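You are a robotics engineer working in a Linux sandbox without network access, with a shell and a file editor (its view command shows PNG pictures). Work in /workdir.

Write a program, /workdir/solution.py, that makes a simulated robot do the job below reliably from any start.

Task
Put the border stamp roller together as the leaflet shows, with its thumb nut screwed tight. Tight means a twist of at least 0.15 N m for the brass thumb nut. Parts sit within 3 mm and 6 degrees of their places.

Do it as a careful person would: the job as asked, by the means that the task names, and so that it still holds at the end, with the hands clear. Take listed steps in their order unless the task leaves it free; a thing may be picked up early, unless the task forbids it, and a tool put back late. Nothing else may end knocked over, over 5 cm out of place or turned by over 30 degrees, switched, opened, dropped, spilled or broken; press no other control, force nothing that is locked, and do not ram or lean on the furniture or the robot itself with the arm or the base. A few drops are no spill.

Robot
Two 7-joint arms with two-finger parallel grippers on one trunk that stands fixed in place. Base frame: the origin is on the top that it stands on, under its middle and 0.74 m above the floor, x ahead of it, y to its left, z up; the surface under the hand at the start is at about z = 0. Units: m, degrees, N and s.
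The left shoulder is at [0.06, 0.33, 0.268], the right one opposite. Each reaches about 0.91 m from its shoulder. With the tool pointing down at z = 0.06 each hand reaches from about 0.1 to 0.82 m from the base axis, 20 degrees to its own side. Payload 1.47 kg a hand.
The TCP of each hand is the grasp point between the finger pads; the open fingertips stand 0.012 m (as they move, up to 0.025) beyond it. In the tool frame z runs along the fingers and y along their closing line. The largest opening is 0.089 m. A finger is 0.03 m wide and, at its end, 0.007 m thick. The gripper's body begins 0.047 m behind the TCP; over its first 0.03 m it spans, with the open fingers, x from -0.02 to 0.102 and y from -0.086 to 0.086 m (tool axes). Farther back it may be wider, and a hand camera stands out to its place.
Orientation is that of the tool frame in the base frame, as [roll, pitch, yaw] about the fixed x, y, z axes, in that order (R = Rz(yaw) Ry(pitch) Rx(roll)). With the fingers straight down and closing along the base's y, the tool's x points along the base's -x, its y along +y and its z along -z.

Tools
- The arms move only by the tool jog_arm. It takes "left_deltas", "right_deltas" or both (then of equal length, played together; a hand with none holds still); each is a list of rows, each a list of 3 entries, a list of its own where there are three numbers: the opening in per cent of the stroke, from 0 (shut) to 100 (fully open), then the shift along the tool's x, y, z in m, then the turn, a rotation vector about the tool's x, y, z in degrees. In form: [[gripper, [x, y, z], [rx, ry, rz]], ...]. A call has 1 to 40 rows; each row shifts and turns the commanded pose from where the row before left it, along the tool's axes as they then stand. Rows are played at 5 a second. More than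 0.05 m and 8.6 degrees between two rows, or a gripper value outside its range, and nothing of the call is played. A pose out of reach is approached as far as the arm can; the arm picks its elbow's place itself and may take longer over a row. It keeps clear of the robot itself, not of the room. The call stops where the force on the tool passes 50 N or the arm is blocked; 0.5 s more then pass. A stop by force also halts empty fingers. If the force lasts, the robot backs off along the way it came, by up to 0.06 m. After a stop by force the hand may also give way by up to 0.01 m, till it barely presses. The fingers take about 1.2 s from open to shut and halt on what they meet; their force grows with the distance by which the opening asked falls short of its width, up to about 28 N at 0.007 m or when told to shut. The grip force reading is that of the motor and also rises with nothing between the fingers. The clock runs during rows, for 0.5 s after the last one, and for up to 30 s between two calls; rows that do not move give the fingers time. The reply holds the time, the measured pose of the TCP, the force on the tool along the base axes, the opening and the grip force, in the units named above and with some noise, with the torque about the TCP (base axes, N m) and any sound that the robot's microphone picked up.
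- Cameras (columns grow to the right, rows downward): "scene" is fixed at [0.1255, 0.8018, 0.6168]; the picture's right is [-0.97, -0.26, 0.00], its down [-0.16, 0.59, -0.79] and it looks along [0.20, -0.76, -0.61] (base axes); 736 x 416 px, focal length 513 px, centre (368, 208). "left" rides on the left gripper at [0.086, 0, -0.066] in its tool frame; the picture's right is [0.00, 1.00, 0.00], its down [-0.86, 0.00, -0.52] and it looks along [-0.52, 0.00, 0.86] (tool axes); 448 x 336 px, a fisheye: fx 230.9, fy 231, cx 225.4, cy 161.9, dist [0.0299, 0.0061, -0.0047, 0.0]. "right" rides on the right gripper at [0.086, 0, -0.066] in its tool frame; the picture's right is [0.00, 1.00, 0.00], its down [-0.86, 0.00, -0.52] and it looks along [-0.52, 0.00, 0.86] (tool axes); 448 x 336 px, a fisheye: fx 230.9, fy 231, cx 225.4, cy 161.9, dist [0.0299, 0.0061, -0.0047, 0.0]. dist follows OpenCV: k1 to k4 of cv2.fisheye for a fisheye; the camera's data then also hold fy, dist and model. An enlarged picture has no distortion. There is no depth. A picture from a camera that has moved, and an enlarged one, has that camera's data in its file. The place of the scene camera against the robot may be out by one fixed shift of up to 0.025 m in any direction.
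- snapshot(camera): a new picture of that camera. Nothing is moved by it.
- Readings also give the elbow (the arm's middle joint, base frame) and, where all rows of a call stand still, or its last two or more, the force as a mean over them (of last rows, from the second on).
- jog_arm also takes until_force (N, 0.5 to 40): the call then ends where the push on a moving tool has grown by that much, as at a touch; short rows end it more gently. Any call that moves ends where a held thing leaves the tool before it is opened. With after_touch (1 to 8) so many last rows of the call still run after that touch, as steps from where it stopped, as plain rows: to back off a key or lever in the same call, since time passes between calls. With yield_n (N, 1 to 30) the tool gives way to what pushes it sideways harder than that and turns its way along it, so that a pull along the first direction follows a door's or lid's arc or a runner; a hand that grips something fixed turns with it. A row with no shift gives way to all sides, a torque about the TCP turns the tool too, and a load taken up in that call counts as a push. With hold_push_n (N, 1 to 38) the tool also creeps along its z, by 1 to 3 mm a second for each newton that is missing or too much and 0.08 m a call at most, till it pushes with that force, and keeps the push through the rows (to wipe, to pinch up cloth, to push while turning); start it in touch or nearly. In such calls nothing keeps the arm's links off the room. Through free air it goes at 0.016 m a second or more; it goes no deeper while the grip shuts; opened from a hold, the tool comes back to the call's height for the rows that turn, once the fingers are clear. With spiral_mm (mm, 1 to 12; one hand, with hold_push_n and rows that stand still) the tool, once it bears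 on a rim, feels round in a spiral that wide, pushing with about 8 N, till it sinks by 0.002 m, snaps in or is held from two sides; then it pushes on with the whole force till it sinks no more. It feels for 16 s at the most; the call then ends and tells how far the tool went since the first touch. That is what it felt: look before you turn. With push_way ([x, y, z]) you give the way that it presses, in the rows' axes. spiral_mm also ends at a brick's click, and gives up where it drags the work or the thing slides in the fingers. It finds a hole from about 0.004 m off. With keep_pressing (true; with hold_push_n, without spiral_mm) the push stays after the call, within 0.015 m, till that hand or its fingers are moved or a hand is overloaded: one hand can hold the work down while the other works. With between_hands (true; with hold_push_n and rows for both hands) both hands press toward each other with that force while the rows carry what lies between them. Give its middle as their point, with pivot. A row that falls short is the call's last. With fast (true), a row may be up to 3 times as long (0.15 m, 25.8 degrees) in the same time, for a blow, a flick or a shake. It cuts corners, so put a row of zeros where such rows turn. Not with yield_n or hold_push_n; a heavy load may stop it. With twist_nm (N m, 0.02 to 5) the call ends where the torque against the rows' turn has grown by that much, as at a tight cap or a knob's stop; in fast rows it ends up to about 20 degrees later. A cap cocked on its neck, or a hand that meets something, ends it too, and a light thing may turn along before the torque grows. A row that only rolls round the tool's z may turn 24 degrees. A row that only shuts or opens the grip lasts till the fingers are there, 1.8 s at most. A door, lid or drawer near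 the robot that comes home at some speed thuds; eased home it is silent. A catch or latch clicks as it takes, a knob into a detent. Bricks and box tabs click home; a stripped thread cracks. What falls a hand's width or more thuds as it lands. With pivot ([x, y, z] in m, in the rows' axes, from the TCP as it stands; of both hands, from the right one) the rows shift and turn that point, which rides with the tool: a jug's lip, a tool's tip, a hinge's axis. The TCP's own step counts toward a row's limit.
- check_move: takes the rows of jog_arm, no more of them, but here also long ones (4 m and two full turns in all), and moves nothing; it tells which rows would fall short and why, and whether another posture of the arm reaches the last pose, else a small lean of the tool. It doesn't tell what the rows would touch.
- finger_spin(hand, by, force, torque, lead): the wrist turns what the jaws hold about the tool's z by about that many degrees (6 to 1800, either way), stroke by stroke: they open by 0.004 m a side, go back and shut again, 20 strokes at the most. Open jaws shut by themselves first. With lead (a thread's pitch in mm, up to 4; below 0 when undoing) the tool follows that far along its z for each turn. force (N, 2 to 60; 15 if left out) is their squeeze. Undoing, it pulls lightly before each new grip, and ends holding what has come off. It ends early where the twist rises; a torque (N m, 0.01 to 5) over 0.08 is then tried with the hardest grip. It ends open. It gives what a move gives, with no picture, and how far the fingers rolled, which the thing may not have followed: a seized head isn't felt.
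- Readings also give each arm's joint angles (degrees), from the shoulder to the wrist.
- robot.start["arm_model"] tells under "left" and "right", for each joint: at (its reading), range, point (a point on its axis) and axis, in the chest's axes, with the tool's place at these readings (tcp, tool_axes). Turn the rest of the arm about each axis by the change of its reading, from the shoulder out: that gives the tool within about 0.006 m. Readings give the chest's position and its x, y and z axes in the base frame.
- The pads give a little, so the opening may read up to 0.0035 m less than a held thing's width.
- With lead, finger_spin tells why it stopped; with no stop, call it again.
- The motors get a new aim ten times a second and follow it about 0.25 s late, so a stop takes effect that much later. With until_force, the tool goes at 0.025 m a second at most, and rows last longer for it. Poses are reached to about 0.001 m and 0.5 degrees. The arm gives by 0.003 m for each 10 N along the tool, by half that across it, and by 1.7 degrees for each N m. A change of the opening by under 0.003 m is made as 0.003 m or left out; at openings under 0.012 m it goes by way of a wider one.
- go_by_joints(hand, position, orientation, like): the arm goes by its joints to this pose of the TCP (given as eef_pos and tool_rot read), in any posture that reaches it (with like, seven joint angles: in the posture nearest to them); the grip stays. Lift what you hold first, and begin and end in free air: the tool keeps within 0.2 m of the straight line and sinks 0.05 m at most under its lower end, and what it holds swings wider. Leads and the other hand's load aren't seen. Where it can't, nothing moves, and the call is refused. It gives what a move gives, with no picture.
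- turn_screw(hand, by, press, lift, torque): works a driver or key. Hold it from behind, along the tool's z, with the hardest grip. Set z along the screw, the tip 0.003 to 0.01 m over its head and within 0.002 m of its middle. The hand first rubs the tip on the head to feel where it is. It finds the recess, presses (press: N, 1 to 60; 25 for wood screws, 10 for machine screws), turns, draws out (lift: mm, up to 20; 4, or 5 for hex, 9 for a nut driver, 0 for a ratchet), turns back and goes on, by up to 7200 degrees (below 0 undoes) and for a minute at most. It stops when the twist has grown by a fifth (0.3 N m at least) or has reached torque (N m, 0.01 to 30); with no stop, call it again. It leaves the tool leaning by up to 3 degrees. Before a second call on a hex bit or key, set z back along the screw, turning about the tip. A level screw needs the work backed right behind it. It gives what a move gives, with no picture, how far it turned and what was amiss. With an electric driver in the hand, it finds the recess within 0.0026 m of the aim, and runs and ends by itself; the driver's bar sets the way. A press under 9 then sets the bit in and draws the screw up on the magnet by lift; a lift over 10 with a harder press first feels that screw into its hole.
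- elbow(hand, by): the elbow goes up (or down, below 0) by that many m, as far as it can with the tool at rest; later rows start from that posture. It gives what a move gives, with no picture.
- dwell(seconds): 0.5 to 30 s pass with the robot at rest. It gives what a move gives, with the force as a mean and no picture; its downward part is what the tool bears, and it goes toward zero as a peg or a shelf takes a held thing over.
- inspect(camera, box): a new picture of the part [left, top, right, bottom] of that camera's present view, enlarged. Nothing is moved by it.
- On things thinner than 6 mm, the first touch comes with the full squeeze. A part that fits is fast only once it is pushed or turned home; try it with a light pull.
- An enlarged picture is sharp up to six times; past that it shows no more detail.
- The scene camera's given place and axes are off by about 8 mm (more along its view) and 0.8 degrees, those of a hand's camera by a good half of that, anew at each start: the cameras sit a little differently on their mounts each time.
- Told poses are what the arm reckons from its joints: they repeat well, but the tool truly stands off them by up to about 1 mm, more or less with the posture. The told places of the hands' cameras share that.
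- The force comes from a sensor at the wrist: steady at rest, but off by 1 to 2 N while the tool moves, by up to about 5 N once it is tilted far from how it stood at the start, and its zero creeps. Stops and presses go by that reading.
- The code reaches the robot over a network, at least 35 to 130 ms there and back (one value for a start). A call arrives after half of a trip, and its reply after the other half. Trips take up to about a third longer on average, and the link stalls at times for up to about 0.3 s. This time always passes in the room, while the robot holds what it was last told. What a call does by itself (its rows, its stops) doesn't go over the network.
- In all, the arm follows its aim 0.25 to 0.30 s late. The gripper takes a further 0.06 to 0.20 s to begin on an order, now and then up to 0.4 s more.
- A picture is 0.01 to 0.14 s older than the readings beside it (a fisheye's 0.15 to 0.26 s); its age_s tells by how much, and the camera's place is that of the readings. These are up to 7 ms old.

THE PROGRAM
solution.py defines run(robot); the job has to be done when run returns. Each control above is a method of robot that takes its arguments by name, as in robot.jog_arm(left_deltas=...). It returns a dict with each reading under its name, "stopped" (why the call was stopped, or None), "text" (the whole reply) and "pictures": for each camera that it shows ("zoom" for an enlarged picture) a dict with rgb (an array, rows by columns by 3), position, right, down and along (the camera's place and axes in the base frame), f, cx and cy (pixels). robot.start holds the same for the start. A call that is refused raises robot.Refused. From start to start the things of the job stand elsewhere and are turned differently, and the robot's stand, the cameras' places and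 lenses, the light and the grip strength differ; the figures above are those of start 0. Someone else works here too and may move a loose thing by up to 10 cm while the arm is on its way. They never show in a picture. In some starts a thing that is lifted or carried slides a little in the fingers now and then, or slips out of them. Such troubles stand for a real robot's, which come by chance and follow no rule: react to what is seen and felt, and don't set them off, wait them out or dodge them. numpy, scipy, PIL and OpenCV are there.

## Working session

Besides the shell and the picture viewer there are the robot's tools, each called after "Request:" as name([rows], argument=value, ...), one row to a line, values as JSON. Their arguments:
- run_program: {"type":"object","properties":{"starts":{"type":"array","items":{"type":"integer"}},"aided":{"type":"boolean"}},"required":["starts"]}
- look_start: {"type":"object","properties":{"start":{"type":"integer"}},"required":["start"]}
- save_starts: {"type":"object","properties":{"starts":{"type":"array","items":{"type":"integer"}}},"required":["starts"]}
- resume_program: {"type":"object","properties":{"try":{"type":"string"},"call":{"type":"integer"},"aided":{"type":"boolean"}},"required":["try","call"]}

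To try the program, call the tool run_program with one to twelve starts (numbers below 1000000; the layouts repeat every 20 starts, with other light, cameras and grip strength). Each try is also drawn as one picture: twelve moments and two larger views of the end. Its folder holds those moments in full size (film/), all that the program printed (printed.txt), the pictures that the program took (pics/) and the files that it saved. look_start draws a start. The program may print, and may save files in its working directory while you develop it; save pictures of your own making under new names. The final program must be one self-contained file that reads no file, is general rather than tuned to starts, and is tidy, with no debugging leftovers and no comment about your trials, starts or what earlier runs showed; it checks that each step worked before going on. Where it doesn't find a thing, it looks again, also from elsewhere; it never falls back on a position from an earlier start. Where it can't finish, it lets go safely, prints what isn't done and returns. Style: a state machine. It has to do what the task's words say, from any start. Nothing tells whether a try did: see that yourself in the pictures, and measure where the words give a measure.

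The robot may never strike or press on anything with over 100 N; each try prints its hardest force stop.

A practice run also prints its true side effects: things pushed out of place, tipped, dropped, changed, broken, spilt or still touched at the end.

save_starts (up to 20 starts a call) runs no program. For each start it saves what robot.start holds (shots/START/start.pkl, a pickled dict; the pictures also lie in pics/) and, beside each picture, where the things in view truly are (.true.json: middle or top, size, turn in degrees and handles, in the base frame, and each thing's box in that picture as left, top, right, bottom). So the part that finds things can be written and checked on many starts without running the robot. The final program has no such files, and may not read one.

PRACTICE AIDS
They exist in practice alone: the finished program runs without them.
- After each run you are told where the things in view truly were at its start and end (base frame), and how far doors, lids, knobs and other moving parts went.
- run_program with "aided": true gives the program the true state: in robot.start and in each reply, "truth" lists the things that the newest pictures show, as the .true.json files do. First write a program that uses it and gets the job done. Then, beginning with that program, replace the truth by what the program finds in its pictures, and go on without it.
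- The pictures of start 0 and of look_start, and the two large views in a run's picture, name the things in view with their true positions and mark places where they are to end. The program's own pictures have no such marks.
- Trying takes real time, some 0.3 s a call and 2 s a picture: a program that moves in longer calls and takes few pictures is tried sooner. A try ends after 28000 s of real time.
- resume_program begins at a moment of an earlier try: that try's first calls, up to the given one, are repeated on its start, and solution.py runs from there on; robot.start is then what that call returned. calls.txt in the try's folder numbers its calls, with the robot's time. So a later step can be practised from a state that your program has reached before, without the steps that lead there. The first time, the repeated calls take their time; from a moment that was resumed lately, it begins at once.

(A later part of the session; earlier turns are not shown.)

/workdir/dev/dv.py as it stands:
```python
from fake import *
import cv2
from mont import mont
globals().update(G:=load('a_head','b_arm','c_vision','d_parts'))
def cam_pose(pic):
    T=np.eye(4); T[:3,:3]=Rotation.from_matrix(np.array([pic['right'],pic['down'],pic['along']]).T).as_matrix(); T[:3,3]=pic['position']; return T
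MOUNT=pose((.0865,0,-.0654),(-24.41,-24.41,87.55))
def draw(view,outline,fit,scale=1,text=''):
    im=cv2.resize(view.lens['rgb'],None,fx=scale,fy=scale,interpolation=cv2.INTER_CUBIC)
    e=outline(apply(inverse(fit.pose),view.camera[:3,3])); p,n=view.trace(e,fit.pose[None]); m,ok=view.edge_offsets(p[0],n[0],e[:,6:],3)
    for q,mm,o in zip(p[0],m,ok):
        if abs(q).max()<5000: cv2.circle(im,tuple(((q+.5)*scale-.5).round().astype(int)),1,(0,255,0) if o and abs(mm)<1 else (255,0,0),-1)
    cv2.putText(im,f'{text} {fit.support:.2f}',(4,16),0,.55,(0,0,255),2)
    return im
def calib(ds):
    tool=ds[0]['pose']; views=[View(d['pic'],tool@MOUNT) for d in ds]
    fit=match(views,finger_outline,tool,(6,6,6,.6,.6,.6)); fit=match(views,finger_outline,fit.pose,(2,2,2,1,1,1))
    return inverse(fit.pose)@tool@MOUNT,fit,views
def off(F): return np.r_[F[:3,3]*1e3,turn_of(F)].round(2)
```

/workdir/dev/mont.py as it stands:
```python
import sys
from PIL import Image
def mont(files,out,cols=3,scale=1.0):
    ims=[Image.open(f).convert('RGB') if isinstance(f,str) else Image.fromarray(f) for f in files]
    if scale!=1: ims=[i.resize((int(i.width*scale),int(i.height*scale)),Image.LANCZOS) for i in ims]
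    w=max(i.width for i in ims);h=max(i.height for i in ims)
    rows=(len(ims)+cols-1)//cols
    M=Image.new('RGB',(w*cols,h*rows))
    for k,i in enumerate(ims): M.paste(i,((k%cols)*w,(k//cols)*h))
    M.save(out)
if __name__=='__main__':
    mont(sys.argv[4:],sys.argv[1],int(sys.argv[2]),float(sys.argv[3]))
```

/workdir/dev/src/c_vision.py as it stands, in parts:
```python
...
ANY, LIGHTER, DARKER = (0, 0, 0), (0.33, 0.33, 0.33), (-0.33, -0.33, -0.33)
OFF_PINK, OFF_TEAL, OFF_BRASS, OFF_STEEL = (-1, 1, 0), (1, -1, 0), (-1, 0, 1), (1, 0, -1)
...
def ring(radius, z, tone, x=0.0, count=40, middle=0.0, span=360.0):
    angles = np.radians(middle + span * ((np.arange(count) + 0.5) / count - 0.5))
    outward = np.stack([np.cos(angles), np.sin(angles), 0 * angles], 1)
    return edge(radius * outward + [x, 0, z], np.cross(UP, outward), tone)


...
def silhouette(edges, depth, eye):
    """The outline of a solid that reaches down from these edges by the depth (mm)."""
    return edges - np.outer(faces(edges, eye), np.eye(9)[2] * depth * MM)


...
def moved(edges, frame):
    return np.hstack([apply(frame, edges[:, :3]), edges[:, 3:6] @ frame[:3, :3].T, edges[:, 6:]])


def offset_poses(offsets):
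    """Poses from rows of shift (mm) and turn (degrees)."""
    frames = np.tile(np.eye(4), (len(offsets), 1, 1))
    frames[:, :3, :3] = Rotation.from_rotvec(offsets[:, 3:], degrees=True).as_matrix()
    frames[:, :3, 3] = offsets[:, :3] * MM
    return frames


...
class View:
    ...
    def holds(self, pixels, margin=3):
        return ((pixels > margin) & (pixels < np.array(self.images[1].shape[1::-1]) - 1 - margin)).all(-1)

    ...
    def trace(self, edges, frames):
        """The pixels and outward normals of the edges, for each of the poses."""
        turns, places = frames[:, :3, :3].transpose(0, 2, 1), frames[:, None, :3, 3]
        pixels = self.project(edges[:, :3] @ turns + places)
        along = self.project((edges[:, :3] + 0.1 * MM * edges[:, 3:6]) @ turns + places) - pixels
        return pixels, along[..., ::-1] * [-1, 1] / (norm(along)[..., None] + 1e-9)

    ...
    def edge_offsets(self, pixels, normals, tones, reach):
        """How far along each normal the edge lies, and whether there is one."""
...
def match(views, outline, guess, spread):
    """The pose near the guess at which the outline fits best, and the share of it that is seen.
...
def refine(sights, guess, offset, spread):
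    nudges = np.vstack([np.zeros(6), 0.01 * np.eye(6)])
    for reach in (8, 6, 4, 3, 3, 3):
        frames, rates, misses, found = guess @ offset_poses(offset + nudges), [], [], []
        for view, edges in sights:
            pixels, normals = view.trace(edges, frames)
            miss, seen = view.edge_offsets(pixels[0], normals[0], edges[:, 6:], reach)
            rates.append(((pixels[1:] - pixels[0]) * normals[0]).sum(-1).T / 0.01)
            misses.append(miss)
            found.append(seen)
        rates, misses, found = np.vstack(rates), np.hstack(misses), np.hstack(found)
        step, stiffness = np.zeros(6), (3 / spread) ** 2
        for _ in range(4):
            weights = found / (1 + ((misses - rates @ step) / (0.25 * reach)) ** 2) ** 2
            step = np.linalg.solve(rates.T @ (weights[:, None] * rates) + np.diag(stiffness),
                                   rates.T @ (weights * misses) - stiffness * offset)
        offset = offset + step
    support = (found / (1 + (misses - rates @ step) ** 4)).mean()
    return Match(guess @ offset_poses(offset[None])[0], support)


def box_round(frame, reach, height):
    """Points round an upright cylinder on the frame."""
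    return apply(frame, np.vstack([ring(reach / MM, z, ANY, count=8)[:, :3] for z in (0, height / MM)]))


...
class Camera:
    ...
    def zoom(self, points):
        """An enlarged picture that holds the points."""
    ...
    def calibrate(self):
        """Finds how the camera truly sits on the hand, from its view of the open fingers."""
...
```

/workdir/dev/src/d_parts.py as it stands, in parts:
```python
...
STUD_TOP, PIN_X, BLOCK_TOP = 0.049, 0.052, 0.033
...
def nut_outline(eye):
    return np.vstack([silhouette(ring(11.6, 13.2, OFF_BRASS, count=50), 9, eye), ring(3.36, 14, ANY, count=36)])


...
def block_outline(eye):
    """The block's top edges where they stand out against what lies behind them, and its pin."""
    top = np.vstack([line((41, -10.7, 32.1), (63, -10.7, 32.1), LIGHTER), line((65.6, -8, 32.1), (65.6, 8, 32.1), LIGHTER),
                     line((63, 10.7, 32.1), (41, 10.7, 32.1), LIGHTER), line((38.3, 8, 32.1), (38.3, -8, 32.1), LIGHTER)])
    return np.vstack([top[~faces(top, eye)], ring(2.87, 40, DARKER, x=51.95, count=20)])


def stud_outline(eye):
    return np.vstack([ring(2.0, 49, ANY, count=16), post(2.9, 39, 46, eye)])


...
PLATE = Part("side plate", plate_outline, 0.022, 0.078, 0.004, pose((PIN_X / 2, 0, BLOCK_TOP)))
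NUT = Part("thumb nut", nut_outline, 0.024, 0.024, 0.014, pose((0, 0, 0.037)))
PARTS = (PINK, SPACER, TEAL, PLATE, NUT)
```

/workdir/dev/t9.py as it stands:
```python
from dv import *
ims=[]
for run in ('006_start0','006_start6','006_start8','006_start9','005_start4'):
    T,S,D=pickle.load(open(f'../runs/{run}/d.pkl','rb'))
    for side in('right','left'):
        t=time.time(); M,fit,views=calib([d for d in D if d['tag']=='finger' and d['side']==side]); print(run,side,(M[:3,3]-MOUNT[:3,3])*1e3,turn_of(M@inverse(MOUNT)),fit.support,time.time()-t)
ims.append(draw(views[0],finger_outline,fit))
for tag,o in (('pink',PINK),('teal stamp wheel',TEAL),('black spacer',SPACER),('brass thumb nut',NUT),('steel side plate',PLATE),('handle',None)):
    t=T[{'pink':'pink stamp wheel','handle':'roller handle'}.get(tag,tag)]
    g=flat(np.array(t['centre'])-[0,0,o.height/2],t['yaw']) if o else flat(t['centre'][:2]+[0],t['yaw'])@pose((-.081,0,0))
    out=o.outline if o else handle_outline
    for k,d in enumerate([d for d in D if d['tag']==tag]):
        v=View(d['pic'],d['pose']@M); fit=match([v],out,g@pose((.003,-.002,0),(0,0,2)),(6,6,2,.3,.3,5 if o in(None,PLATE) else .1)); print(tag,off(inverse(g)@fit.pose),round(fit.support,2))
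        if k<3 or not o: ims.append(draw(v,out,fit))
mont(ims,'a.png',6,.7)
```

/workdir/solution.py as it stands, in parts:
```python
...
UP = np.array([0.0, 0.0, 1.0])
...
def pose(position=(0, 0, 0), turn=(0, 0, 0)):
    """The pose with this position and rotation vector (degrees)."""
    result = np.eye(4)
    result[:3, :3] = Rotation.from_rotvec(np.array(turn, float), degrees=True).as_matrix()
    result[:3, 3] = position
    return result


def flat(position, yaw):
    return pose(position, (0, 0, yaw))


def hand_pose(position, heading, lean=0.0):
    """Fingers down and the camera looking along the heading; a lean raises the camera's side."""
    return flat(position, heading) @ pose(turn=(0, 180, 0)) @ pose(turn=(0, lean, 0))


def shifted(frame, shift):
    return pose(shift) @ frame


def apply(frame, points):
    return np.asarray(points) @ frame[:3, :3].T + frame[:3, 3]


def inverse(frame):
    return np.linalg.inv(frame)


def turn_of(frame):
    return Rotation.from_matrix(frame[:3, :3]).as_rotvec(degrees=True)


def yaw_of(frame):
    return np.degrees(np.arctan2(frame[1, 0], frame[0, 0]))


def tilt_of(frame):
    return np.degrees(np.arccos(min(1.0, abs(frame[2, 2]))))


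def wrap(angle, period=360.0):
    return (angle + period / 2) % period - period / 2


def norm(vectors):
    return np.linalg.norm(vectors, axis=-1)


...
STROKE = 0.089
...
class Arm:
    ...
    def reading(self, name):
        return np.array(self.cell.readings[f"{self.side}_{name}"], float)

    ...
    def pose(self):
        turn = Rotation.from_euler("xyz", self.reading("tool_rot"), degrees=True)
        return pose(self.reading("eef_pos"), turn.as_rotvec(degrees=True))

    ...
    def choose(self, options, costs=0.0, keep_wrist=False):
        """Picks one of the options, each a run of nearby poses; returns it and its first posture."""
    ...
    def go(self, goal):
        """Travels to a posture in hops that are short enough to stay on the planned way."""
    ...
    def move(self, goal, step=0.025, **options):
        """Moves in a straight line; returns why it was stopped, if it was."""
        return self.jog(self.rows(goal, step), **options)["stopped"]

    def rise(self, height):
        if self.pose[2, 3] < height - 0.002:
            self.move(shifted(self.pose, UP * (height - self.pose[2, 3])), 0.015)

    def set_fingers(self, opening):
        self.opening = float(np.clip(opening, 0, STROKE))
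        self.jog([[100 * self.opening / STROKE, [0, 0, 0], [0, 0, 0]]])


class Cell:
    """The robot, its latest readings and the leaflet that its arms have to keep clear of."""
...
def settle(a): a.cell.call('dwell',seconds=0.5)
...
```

View /workdir/dev/b.png

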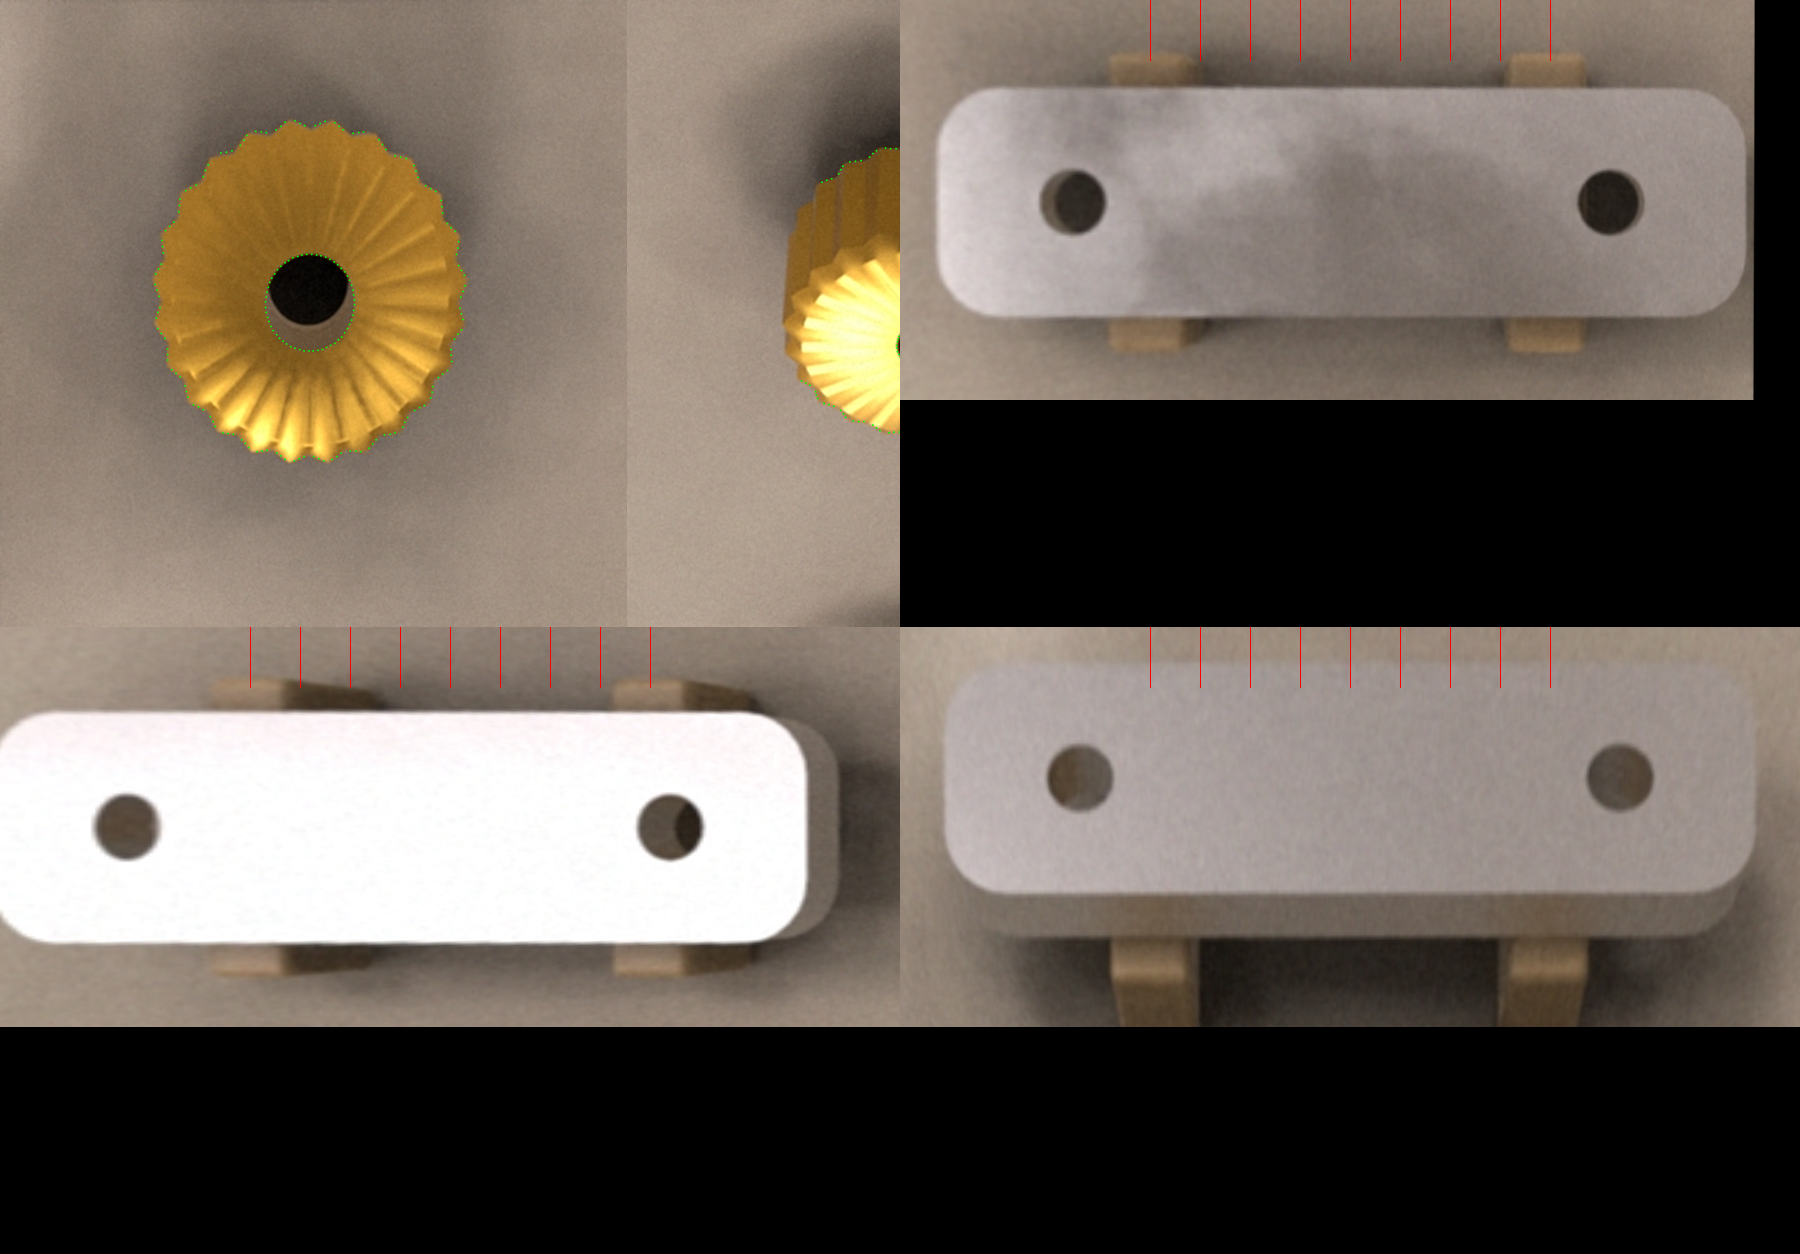

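```bash
cd /workdir/dev && python - <<'EOF'
s=open('src/d_parts.py').read()
s=s.replace('''    return np.vstack([silhouette(ring(11.6, 13.2, OFF_BRASS, count=50), 9, eye), ring(3.36, 14, ANY, count=36)])
''','''    rim = ring(11.64, 13.2, OFF_BRASS, count=48)
    flanks = rim.copy()
    flanks[:, 3:6] += 0.45 * np.cross(rim[:, 3:6], UP) * np.tile([[-1], [1]], (24, 1))
    flanks[:, 2] = silhouette(rim, 8.5, eye)[:, 2]
    return np.vstack([flanks, ring(3.36, 14, ANY, count=28)])
''')
open('src/d_parts.py','w').write(s)
s=open('src/c_vision.py').read()
s=s.replace('''    support = (found / (1 + (misses - rates @ step) ** 4)).mean()
''','''    support = (found / (1 + (misses - rates @ step) ** 4)).sum() / max(shown, len(found) / len(sights))
''')
s=s.replace('''        frames, rates, misses, found = guess @ offset_poses(offset + nudges), [], [], []
''','''        frames, rates, misses, found, shown = guess @ offset_poses(offset + nudges), [], [], [], 0
''').replace('''            found.append(seen)
''','''            found.append(seen)
            shown += view.holds(pixels[0]).sum()
''')
open('src/c_vision.py','w').write(s)
s=open('t9.py').read()
s=s.replace("5 if o in(None,PLATE) else .1","10 if o in(None,PLATE,NUT) else .1")
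open('t9.py','w').write(s)
EOF
python t9.py | grep -v pink
cat > x_dbg.py <<'EOF'


import pickle,time
np.set_printoptions(precision=4,suppress=True,linewidth=220)
LOG=[]
def off(F): return np.r_[F[:3,3]*1e3,turn_of(F)].round(2)
def draw(view,outline,fit,text=''):
    im=view.lens['rgb'].copy()
    e=outline(apply(inverse(fit.pose),view.camera[:3,3])); p,n=view.trace(e,fit.pose[None]); m,ok=view.edge_offsets(p[0],n[0],e[:,6:],3)
    for q,mm,o in zip(p[0],m,ok):
        if abs(q).max()<5000: cv2.circle(im,tuple(q.round().astype(int)),1,(0,255,0) if o and abs(mm)<1 else (255,0,0),-1)
    cv2.putText(im,f'{text} {fit.support:.2f}',(4,16),0,.55,(0,0,255),2)
    return im
def keep(view,outline,fit,text):
    LOG.append(dict(tag=text,pic=view.lens,camera=view.camera,pose=fit.pose,support=fit.support))
    cv2.imwrite(f'v{len(LOG):03d}.jpg',draw(view,outline,fit,f'{len(LOG)} {text}')[...,::-1])
def tip_reach(opening):
    return 0.012+np.sqrt(0.055**2-(0.0355-(STROKE-opening)/2)**2)-0.042
def state(a,tag):
    print(f"  [{a.cell.readings['time_s']:.1f}] {tag}: p",(a.pose[:3,3]*1e3).round(1),'rot',a.reading('tool_rot'),'F',a.reading('contact_force'),'T',a.reading('ft_torque'),'w',a.width,'gf',a.reading('gripper_force'),'stop',a.cell.readings.get('stopped'))
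def goto(a,options,**k):
    o,q=a.choose(options,**k); a.go(q); return o
def truths(robot,T):
    for cam in ('left','right','scene'):
        for t in robot.snapshot(camera=cam)['truth']: T[t['name']]=t
NAMES={'pink wheel':'pink stamp wheel','teal wheel':'teal stamp wheel','spacer':'black spacer','side plate':'steel side plate','thumb nut':'brass thumb nut'}
EOF
cat > x5.py <<'EOF'
TIP={'pink wheel':.002,'teal wheel':.002,'spacer':-.0005,'side plate':-.001,'thumb nut':.003}
def exact(a,goal,tag=''):
    for k in range(4):
        a.move(goal); a.settle(); e=off(inverse(goal)@a.pose); print('   exact',tag,e)
        if norm(e[:2])<.2 and norm(e[3:])<.3: break
def look(a,outline,guess,reach,height,spread,tag,centre=np.eye(4)):
    v=a.camera.zoom(box_round(guess@centre,reach,height)); f=match([v],outline,guess,spread); keep(v,outline,f,tag); print('  look',tag,off(inverse(guess)@f.pose),round(f.support,2)); return f.pose
def pick(c,a,part,T):
    t=T[NAMES[part.name]]; g=flat(np.array(t['centre'])-[0,0,part.height/2],t['yaw'])
    hs=[t['yaw'],t['yaw']+180]
    o=goto(a,[[hand_pose(g[:3,3]*[1,1,0]+[0,0,z],h) for z in (.08,.03)] for h in hs]); h=yaw_of(o[0])+180
    for t in c.robot.snapshot(camera=a.side)['truth']: T[t['name']]=t
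    t=T[NAMES[part.name]]; g=flat(np.array(t['centre'])-[0,0,part.height/2],t['yaw'])
    a.set_fingers(part.width+.016)
    sp=(4,4,2,.3,.3,10 if part in(PLATE,NUT) else .1)
    g=look(a,part.outline,g,part.length/2+.006,part.height,sp,part.name+' hover')
    if part is PLATE: h=h+wrap(yaw_of(g)-h,180)
    G=hand_pose(g[:3,3]+UP*(TIP[part.name]+tip_reach(part.width)),h)
    a.move(shifted(G,UP*.025)); a.move(G,.005,until_force=6); state(a,'down')
    g=look(a,part.outline,g,part.length/2+.006,part.height,sp,part.name+' low')
    G=hand_pose(g[:3,3]+UP*(TIP[part.name]+tip_reach(part.width)),h); exact(a,G,'grasp')
    a.set_fingers(part.width-.008); state(a,'shut'); a.settle(); state(a,'shut2')
    held=inverse(a.pose)@g; a.move(shifted(a.pose,UP*.012),.004); a.rise(.085); state(a,'up')
    return held
def stack_outline(n):
    if n==0: return handle_outline
    def o(eye):
        top=PARTS[n-1]
        e=moved(top.outline(apply(inverse(top.seat),eye)),top.seat)
        return np.vstack([e,stud_outline(eye)]+([block_outline(eye)] if n<4 else []))
    return o
def place(c,a,n,held,H):
    part=PARTS[n]; hs=[yaw_of(H),yaw_of(H)+180]; S=H@part.seat
    o=goto(a,[[hand_pose(S[:3,3]*[1,1,0]+[0,0,.085],h)@pose((-dx,0,0)) for dx in(.07,0)] for h in hs]); h=yaw_of(o[0])+180
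    H=look(a,stack_outline(n),H,.055,.045,(4,4,2,.3,.3,4),'handle',pose((.025,0,0)))
    a.move(o[1])
    g=look(a,part.outline,a.pose@held,part.length/2+.006,part.height,(3,3,3,5,5,10 if part in(PLATE,NUT) else .1),part.name+' held'); held=inverse(a.pose)@g; print('  held',off(held))
    S=H@part.seat
    if part is PLATE: yaw=yaw_of(g)+wrap(yaw_of(H)-yaw_of(g),180)
    else: yaw=yaw_of(g)
    G=flat(S[:3,3],yaw)@inverse(held)
    if tilt_of(g)<1.5: G=hand_pose((0,0,0),h+wrap(yaw-yaw_of(g))); G[:3,3]=S[:3,3]-G[:3,:3]@held[:3,3]
    exact(a,shifted(G,UP*(H[2,3]+STUD_TOP+.002-S[2,3])),'above')
    if part is NUT:
        a.move(shifted(G,-UP*.001),.001,until_force=5); state(a,'in'); print(c.readings['text']); print('  miss',off(inverse(G)@a.pose)); return H,G
    a.move(shifted(G,-UP*.001),.0015,until_force=5); state(a,'in'); print('  miss',off(inverse(G)@a.pose)); a.settle(); state(a,'rest')
    a.set_fingers(part.width+.014); state(a,'open'); a.rise(.085)
    H=look(a,stack_outline(n+1),H,.055,.045,(4,4,2,.3,.3,4),'after',pose((.025,0,0)))
    return H,G
def run(robot):
    c=Cell(robot); T={t['name']:t for t in robot.start['truth']}; L,R=c.left,c.right
    try:
        goto(R,[[hand_pose((.35,-.3,.55),h)] for h in (-90,-60,-30)])
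        l=T['roller leaflet']; c.leaflet_foot=flat(l['centre'][:2]+[0],l['yaw']+90)@pose((-0.0965,0,0))
        L.camera.calibrate(); R.camera.calibrate()
        h=T['roller handle']; H=flat(h['centre'][:2]+[0],h['yaw'])@pose((-.081,0,0))
        for n,part in enumerate(PARTS):
            print('==',part.name)
            held=pick(c,L,part,T); H,G=place(c,L,n,held,H)
        print(off(H)); print(off(G))
    except Setback as e: print('SETBACK',e)
    pickle.dump(LOG,open('log.pkl','wb'))
EOF
cat > mk.sh <<'EOF'
#!/bin/bash
cd /workdir/dev && cat src/[a-d]_*.py x_dbg.py "$@" > ../solution.py
EOF
chmod +x mk.sh; ./mk.sh x5.py
```

```text
006_start0 right [-3.292  -2.7596 -2.1131] [-0.015  -0.2095  0.4011] 0.9783001897935584 0.20614886283874512
006_start0 left [ 0.5114 -2.4348 -3.5094] [ 0.1455  0.0762 -0.1633] 0.9922703932992686 0.1996631622314453
006_start6 right [ 1.0902 -1.8131 -1.4557] [ 0.0308 -0.0917  0.4406] 0.9984049491198906 0.18515706062316895
006_start6 left [ 2.3222 -1.0819 -5.1039] [-0.2789  0.3289  0.1863] 0.9906791552508609 0.15908265113830566
006_start8 right [ 0.8806 -1.1994  0.4305] [-0.2665  0.0121 -0.1073] 0.9981953740073081 0.1614854335784912
006_start8 left [ 0.9938 -1.2557  0.1763] [-0.4488 -0.1952 -0.027 ] 0.9949657906202891 0.1606898307800293
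006_start9 right [1.0361 3.661  3.1205] [-0.2871 -0.087   0.3599] 0.9913174694478186 0.15319418907165527
006_start9 left [-3.1225  2.2233 -1.7848] [ 0.0018 -0.0276 -0.202 ] 0.994214817359374 0.1518542766571045
005_start4 right [-2.1726 -3.5114  4.6625] [-0.0948 -0.1926  0.0771] 0.9978812106619553 0.16461682319641113
005_start4 left [-3.3184 -1.5225 -1.2212] [-0.357  -0.1353  0.0488] 0.9583550522588016 0.18186354637145996
teal stamp wheel [-0.03  0.66  0.21 -0.   -0.01  2.  ] 0.96
teal stamp wheel [0.1  0.64 0.79 0.   0.05 2.  ] 0.98
teal stamp wheel [ 0.09  0.63  0.7  -0.06  0.    2.  ] 0.95
black spacer [ 0.27  0.33  1.13 -0.    0.    2.  ] 0.93
black spacer [ 0.31  0.59  0.67  0.01 -0.    2.  ] 0.98
black spacer [ 0.24  0.53  0.82 -0.01 -0.    2.  ] 0.93
brass thumb nut [-0.24  0.64  0.58 -0.   -0.01  7.6 ] 0.97
brass thumb nut [-0.4   0.53  0.52  0.01  0.01 -7.2 ] 0.93
brass thumb nut [-0.13  0.31  0.61 -0.01 -0.01 -7.19] 0.93
steel side plate [ 0.13  0.6   0.61 -0.    0.    0.12] 0.98
steel side plate [0.72 0.5  1.17 0.   0.02 0.08] 0.99
steel side plate [ 0.37  0.16  0.62 -0.03  0.    0.08] 0.95
handle [ 0.58  0.1   0.71  0.06  0.04 -0.02] 0.82
handle [ 0.66  0.16  0.77  0.03  0.02 -0.08] 0.91
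handle [ 1.1  -0.11  1.05 -0.    0.03  0.11] 0.86
handle [ 0.65  0.07  1.14 -0.01  0.07 -0.08] 0.88
handle [ 0.37 -0.14  1.17  0.    0.03  0.02] 0.83
handle [ 0.35 -0.06  1.01 -0.03  0.04 -0.17] 0.79
handle [ 0.62 -0.28  0.71 -0.05  0.03 -0.07] 0.82
handle [ 0.69 -0.35  0.73 -0.01  0.04  0.07] 0.93
```

Request:
run_program(starts=[4], aided=true)

```text
start 4: the program ran to its end; ended at 234 s after 213 calls; force stops 0; side effects: br nut is still touched; picture: runs/007_start4/film.png
truly, at the start (base frame, m): roller handle middle [0.341, 0.151, 0.025], turned -55.0 degrees; pink stamp wheel middle [0.364, 0.376, 0.012], turned -100.0 degrees; black spacer middle [0.302, -0.117, 0.017], turned -62.0 degrees; teal stamp wheel middle [0.29, 0.435, 0.011], turned -100.0 degrees; steel side plate middle [0.389, -0.11, 0.016], turned -62.0 degrees; brass thumb nut middle [0.335, -0.179, 0.013], turned -62.0 degrees; roller leaflet middle [0.605, 0.097, 0.133], turned -89.0 degrees; roller fittings tray middle [0.35, -0.131, 0.009], turned -62.0 degrees; stamp wheel tray middle [0.326, 0.408, 0.008], turned -100.0 degrees
truly, at the end (base frame, m): roller handle middle [0.34, 0.151, 0.025], turned -55.0 degrees; teal stamp wheel middle [0.294, 0.217, 0.027], turned -54.0 degrees; steel side plate middle [0.308, 0.196, 0.035], turned 125.0 degrees; brass thumb nut middle [0.294, 0.218, 0.05], turned 125.0 degrees; stamp wheel tray middle [0.326, 0.408, 0.008], turned -100.0 degrees; roller leaflet middle [0.605, 0.097, 0.133], turned -89.0 degrees; roller fittings tray middle [0.35, -0.131, 0.009], turned -62.0 degrees; iron type holder middle [0.34, 0.64, 0.011], turned -90.0 degrees
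. ] F [ 0.1  0.  -0.2] T [-0.01  0.01  0.01] w 0.0401 gf 0.0 stop None
  look thumb nut low [ 0.2   0.08  0.1   0.01 -0.01  0.09] 0.93
   exact grasp [ 0.1   0.31 -0.    0.1   0.    0.  ]
   exact grasp [ 0.19  0.35 -0.    0.1   0.    0.  ]
   exact grasp [ 0.44 -0.76 -0.3   0.1   0.    0.  ]
   exact grasp [-0.75  0.19 -0.    0.1   0.    0.  ]
  [212.3] shut: p [ 335.  -178.1   34.6] rot [-179.9    0.   -62. ] F [ 0.3  0.  -0.1] T [-0.01  0.05  0.01] w 0.0241 gf 23.7 stop None
  [213.4] shut2: p [ 335.  -178.1   34.6] rot [-179.9    0.   -62. ] F [ 0.2 -0.3  0. ] T [0.04 0.03 0.01] w 0.0241 gf 23.0 stop None
  [216.0] up: p [ 335.2 -177.8   85.2] rot [-179.9    0.1  -62. ] F [ 0.1  0.1 -0.5] T [-0.01  0.01  0.01] w 0.0241 gf 23.9 stop None
  look handle [-0.23 -0.57  0.26  0.    0.    0.78] 0.66
  look thumb nut held [-0.45 -0.15 -0.15  0.14 -0.01 -0.07] 0.8
  held [   0.69   -0.02   28.17 -179.54   11.81   -0.15]
   exact above [ 0.24  0.2  -0.27  0.    0.3  -0.  ]
   exact above [ 0.4   0.31 -0.37 -0.4  -0.3  -0.01]
   exact above [-0.59 -0.01 -0.17  0.1  -0.1  -0.  ]
   exact above [ 0.15  0.14  0.53  0.    0.3  -0.  ]
  [233.9] in: p [294.2 216.8  71.7] rot [180.   -0.3 124.5] F [ 0.1 -0.2  0.1] T [0.03 0.05 0.03] w 0.0241 gf 24.4 stop stopped in row 9 (left hand): the force on the tool changed by as much as was asked; the commanded pose now lies on the row's line, as far along as the tool got
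time_s: 233.9
left_eef_pos: [0.2942, 0.2168, 0.0717]
left_tool_rot: [180.0, -0.3, 124.5]
left_contact_force: [0.1, -0.2, 0.1]
left_ft_torque: [0.03, 0.05, 0.03]
left_gripper_width: 0.0241
left_gripper_force: 24.4
left_joint angles: [-5.3, -28.8, 37.9, 168.6, 28.0, 38.7, 130.8]
left_elbow: [-0.0419, 0.288, 0.5452]
right_eef_pos: [0.35, -0.3001, 0.5497]
right_tool_rot: [180.0, 0.1, 90.1]
right_contact_force: [0.0, -0.1, -0.2]
right_ft_torque: [0.03, 0.0, 0.0]
right_gripper_width: 0.0887
right_gripper_force: 0.1
right_joint angles: [-30.7, -21.5, 22.2, 79.6, 9.1, 120.1, -95.4]
right_elbow: [0.0171, -0.281, 0.558]
left joints allow a turn about the tool's z of: [360.0, -60.0]
chest position: [-0.0, -0.0002, 0.268]
chest axes: [[1.0, 0.0, 0.0], [0.0, 1.0, 0.0], [0.0, 0.0, 1.0]]
stopped in row 9 (left hand): the force on the tool changed by as much as was asked; the commanded pose now lies on the row's line, as far along as the tool got
  miss [ 0.07  0.08 -5.87  0.    0.3  -0.  ]
[293.85 217.13   0.65  -0.1   -0.21 -54.73]
[294.17 216.69  65.83  83.82 159.29  -0.  ]
```

```bash
cd /workdir && cut -c1-200 runs/007_start4/printed.txt | head -120; python dev/mont.py dev/a.png 6 0.7 runs/007_start4/v*.jpg
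```

```text
== pink wheel
  look pink wheel hover [-0.54 -0.45  0.47 -0.01  0.   -0.  ] 1.0
  [11.1] down: p [362.8 375.8  30. ] rot [ 180.    0. -100.] F [ 0.2  0.  -0.2] T [0.   0.04 0.  ] w 0.068 gf 0.0 stop None
  look pink wheel low [ 0.4   0.08 -0.01  0.01  0.05  0.  ] 0.92
   exact grasp [-0.04 -0.24 -0.34 -0.    0.   -0.  ]
   exact grasp [-0.04 -0.24 -0.34 -0.    0.   -0.  ]
   exact grasp [-0.37 -0.38  0.56 -0.    0.   -0.  ]
   exact grasp [ 0.39  0.5  -0.14 -0.    0.   -0.  ]
  [21.8] shut: p [363.1 375.9  31. ] rot [ 180.    0. -100.] F [0.4 0.2 0.1] T [-0.03  0.07  0.  ] w 0.052 gf 23.3 stop None
  [22.9] shut2: p [363.1 375.9  31. ] rot [ 180.    0. -100.] F [0.4 0.1 0.3] T [-0.01  0.07  0.  ] w 0.052 gf 23.3 stop None
  [25.3] up: p [362.6 376.2  85.1] rot [ 180.    0. -100.] F [ 0.1  0.  -0.4] T [-0.01  0.01  0.  ] w 0.052 gf 23.2 stop None
  look handle [ 0.71  0.19  0.65  0.   -0.02 -0.13] 0.89
  look pink wheel held [-1.1  -0.38 -0.74  0.07  0.27  0.  ] 0.91
  held [  -0.65    0.02   24.78 -179.93    0.16   -0.67]
   exact above [ 0.3   0.43  0.03 -0.4   0.3   0.2 ]
   exact above [-0.38  0.2   0.33  0.3  -0.   -0.3 ]
   exact above [ 0.39  0.13 -0.47  0.3   0.    0.2 ]
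   exact above [ 0.12 -0.18  0.03 -0.2  -0.2   0.2 ]
  [49.3] in: p [294.8 217.5  29.1] rot [179.8   0.1 125.3] F [0.6 0.  0.3] T [-0.01  0.06  0.  ] w 0.052 gf 23.7 stop stopped in row 32 (left hand): the force on the tool changed by as much as was ask
  miss [ 0.03  0.12  0.33 -0.2  -0.1  -0.3 ]
  [50.5] rest: p [294.8 217.5  29.1] rot [179.8   0.1 125.3] F [ 0.   0.2 -0.1] T [-0.02  0.02  0.  ] w 0.052 gf 22.8 stop None
  [51.6] open: p [295.  217.5  29.2] rot [180.   -0.2 125.2] F [ 0.3 -0.1  0. ] T [0.01 0.05 0.01] w 0.066 gf 0.1 stop None
  look after [ 0.37  0.01  0.14  0.03 -0.06 -0.26] 0.8
== spacer
  look spacer hover [ 0.22  0.63  0.9  -0.   -0.02 -0.  ] 0.96
  [63.2] down: p [ 303.2 -117.2   39.5] rot [179.9  -0.2 -61.6] F [ 0.2  0.1 -0.1] T [-0.02  0.03  0.01] w 0.0381 gf 0.2 stop None
  look spacer low [ 0.3  -0.25 -0.28  0.02 -0.03  0.  ] 0.92
   exact grasp [-0.11  0.25  0.29 -0.1   0.2   0.1 ]
   exact grasp [-0.19 -0.24 -0.81  0.5  -0.2   0.1 ]
   exact grasp [ 0.53 -0.31  0.59 -0.1   0.2   0.1 ]
   exact grasp [-0.5  -0.29 -0.51  0.   -0.3   0.1 ]
  [73.9] shut: p [ 302.6 -116.8   39.6] rot [-180.     0.3  -62.1] F [ 0.3  0.  -0.5] T [0.   0.04 0.  ] w 0.0221 gf 23.6 stop None
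  [75.1] shut2: p [ 302.6 -116.7   39.6] rot [-180.     0.3  -62.1] F [ 0.3  0.2 -0.4] T [-0.03  0.05  0.  ] w 0.0221 gf 23.6 stop None
  [77.6] up: p [ 302.  -116.7   84.7] rot [-180.     0.3  -62.1] F [ 0.5  0.1 -0.7] T [-0.01  0.07  0.01] w 0.0221 gf 23.8 stop None
  look handle [-0.25 -0.02 -0.85  0.02 -0.02  0.07] 0.87
  look spacer held [-0.52  0.37  0.06  0.07 -0.22  0.  ] 0.67
  held [   0.28   -0.04   24.92 -179.92    0.16    0.74]
   exact above [ 1.04 -0.41 -0.34 -0.3   0.1   0.21]
   exact above [-0.08  0.15 -0.74 -0.2  -0.3   0.21]
   exact above [ 0.03  0.35  0.26  0.4   0.1  -0.19]
   exact above [ 0.09  0.26  0.36 -0.1   0.   -0.19]
  [96.2] in: p [295.4 216.6  57.6] rot [179.9   0.  124.8] F [-0.3  0.2  0.5] T [-0.03  0.01  0.  ] w 0.0221 gf 23.3 stop stopped in row 14 (left hand): the force on the tool changed by as much as was
  miss [ -0.02   0.07 -16.74  -0.1    0.    -0.19]
  [97.3] rest: p [295.3 216.6  57.6] rot [179.9   0.  124.8] F [ 0.1  0.3 -0.1] T [-0.04  0.04  0.01] w 0.0221 gf 23.6 stop None
  [98.5] open: p [295.3 216.6  57.5] rot [179.9   0.  124.8] F [ 0.4  0.1 -0.2] T [-0.01  0.05  0.01] w 0.036 gf 0.1 stop None
  look after [-0.82 -0.27  1.41 -0.01 -0.06  0.22] 0.76
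== teal wheel
  look teal wheel hover [ 0.24  0.48  0.33 -0.03  0.01 -0.  ] 0.99
  [109.3] down: p [290.4 434.7  31.1] rot [179.9  -0.2  79.9] F [ 0.1  0.3 -0.3] T [-0.05  0.02  0.01] w 0.068 gf 0.1 stop None
  look teal wheel low [ 0.12  0.21  0.31 -0.   -0.07 -0.  ] 0.88
   exact grasp [ 0.04 -0.23 -0.36 -0.4  -0.2   0.1 ]
   exact grasp [ 0.27 -0.06  0.94  0.1  -0.   -0.2 ]
   exact grasp [ 0.27 -0.06  0.04  0.1  -0.   -0.2 ]
   exact grasp [-0.35 -0.16 -0.06  0.1   0.    0.3 ]
  [120.1] shut: p [290.4 434.2  31. ] rot [-179.9    0.    79.7] F [0.2 0.2 0. ] T [-0.03  0.05  0.  ] w 0.052 gf 23.1 stop None
  [121.2] shut2: p [290.4 434.2  31. ] rot [-179.9    0.    79.8] F [0.4 0.1 0.2] T [-0.03  0.06  0.  ] w 0.052 gf 23.5 stop None
  [123.5] up: p [290.2 434.2  85.4] rot [-179.9    0.    79.7] F [ 0.3  0.5 -0.5] T [-0.09  0.04  0.  ] w 0.052 gf 22.9 stop None
  look handle [ 0.12  0.29  0.   -0.01  0.02 -0.  ] 0.7
  look teal wheel held [ 0.12 -0.04 -0.49 -0.07 -0.36  0.  ] 0.88
  held [  0.2    0.02  24.66   0.31 179.58   0.01]
   exact above [-0.14  0.33 -0.69 -0.3   0.2   0.4 ]
   exact above [-0.    0.31  0.21  0.1  -0.   -0.2 ]
   exact above [-0.    0.31  0.21  0.1  -0.   -0.2 ]
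   exact above [ 0.24 -0.74  0.61  0.1   0.    0.3 ]
  [143.0] in: p [294.2 217.2  46.9] rot [-179.9    0.   124.6] F [ 0.2 -0.1 -0.1] T [0.   0.03 0.  ] w 0.052 gf 23.1 stop None
  miss [ 0.35 -0.54  1.11  0.1   0.    0.3 ]
  [144.1] rest: p [294.5 217.   47.1] rot [-179.9    0.   124.6] F [ 0.   0.1 -0.4] T [-0.02  0.    0.  ] w 0.052 gf 22.9 stop None
  [145.3] open: p [294.5 217.   47.1] rot [-179.9    0.   125.1] F [ 0.  -0.1  0.2] T [0.01 0.   0.  ] w 0.066 gf 0.1 stop None
  look after [-0.13 -0.41 -0.82 -0.01 -0.05  0.14] 0.87
== side plate
  look side plate hover [ 0.29  0.36  0.69  0.    0.01 -0.  ] 1.0
  [157.1] down: p [ 390.1 -110.3   38.4] rot [-179.6    0.   -61.8] F [0.3 0.2 0.2] T [-0.03  0.05  0.01] w 0.0381 gf 0.0 stop None
  look side plate low [ 0.27  0.04  0.41  0.    0.01 -0.03] 1.0
   exact grasp [ 0.29  0.5   0.27 -0.1  -0.1   0.3 ]
   exact grasp [-0.75 -0.95  0.67 -0.1  -0.1  -0.3 ]
   exact grasp [ 0.33  0.64 -0.53 -0.1  -0.    0.2 ]
   exact grasp [ 0.3   0.28 -0.33  0.2  -0.   -0.1 ]
  [167.8] shut: p [ 389.5 -110.7   39.4] rot [-179.8    0.   -61.9] F [ 0.2  0.  -0.2] T [0.   0.02 0.01] w 0.0221 gf 23.6 stop None
  [169.0] shut2: p [ 389.5 -110.7   39.4] rot [-179.8    0.   -61.9] F [ 0.4 -0.1 -0.2] T [0.   0.05 0.  ] w 0.0221 gf 24.0 stop None
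  [171.5] up: p [ 388.9 -110.4   84.9] rot [-179.9    0.   -61.9] F [ 0.4  0.2 -0.5] T [-0.03  0.06  0.  ] w 0.0221 gf 23.7 stop None
  look handle [ 0.37  0.13 -0.31 -0.02 -0.04  0.04] 0.9
  look side plate held [-0.83 -0.25 -0.28  0.03  0.03  0.06] 0.72
  held [ -0.49   0.01  24.68 179.84   0.12   0.08]
   exact above [-0.1  -0.77 -0.5  -0.3  -0.1  -0.13]
   exact above [ 0.47  0.49 -0.4   0.2  -0.   -0.13]
   exact above [-0.35  0.28  0.9   0.2  -0.   -0.13]
   exact above [-0.3   0.19  0.1  -0.3  -0.1   0.37]
  [188.6] in: p [309.7 195.8  74.7] rot [179.7   0.1 124.9] F [-0.2 -0.4  0. ] T [0.04 0.01 0.01] w 0.0221 gf 23.9 stop stopped in row 3 (left hand): the force on the tool changed by as much as was as
  miss [ -0.6    0.1  -16.7   -0.3   -0.1    0.37]
  [189.7] rest: p [309.7 195.8  74.7] rot [179.7   0.1 124.9] F [-0.1  0.   0.1] T [0.01 0.02 0.01] w 0.0221 gf 23.1 stop None
  [190.9] open: p [309.7 197.   74.7] rot [179.7   0.1 124.9] F [ 0.2  0.1 -0.3] T [-0.02  0.03  0.01] w 0.036 gf 0.1 stop None
  look after [-0.35 -0.05  0.18 -0.    0.01 -0.57] 0.69
== thumb nut
  look thumb nut hover [-0.23  0.52  0.57  0.01 -0.    7.51] 0.94
  [201.6] down: p [ 334.9 -177.8   33.4] rot [179.6   0.1 -62. ] F [ 0.1  0.  -0.2] T [-0.01  0.01  0.01] w 0.0401 gf 0.0 stop None
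  look thumb nut low [ 0.2   0.08  0.1   0.01 -0.01  0.09] 0.93
   exact grasp [ 0.1   0.31 -0.    0.1   0.    0.  ]
   exact grasp [ 0.19  0.35 -0.    0.1   0.    0.  ]
   exact grasp [ 0.44 -0.76 -0.3   0.1   0.    0.  ]
   exact grasp [-0.75  0.19 -0.    0.1   0.    0.  ]
  [212.3] shut: p [ 335.  -178.1   34.6] rot [-179.9    0.   -62. ] F [ 0.3  0.  -0.1] T [-0.01  0.05  0.01] w 0.0241 gf 23.7 stop None
  [213.4] shut2: p [ 335.  -178.1   34.6] rot [-179.9    0.   -62. ] F [ 0.2 -0.3  0. ] T [0.04 0.03 0.01] w 0.0241 gf 23.0 stop None
  [216.0] up: p [ 335.2 -177.8   85.2] rot [-179.9    0.1  -62. ] F [ 0.1  0.1 -0.5] T [-0.01  0.01  0.01] w 0.0241 gf 23.9 stop None
  look handle [-0.23 -0.57  0.26  0.    0.    0.78] 0.66
  look thumb nut held [-0.45 -0.15 -0.15  0.14 -0.01 -0.07] 0.8
  held [   0.69   -0.02   28.17 -179.54   11.81   -0.15]
   exact above [ 0.24  0.2  -0.27  0.    0.3  -0.  ]
   exact above [ 0.4   0.31 -0.37 -0.4  -0.3  -0.01]
   exact above [-0.59 -0.01 -0.17  0.1  -0.1  -0.  ]
   exact above [ 0.15  0.14  0.53  0.    0.3  -0.  ]
  [233.9] in: p [294.2 216.8  71.7] rot [180.   -0.3 124.5] F [ 0.1 -0.2  0.1] T [0.03 0.05 0.03] w 0.0241 gf 24.4 stop stopped in row 9 (left hand): the force on the tool changed by as much as was as
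time_s: 233.9
left_eef_pos: [0.2942, 0.2168, 0.0717]
left_tool_rot: [180.0, -0.3, 124.5]
left_contact_force: [0.1, -0.2, 0.1]
left_ft_torque: [0.03, 0.05, 0.03]
left_gripper_width: 0.0241
left_gripper_force: 24.4
left_joint angles: [-5.3, -28.8, 37.9, 168.6, 28.0, 38.7, 130.8]
left_elbow: [-0.0419, 0.288, 0.5452]
```

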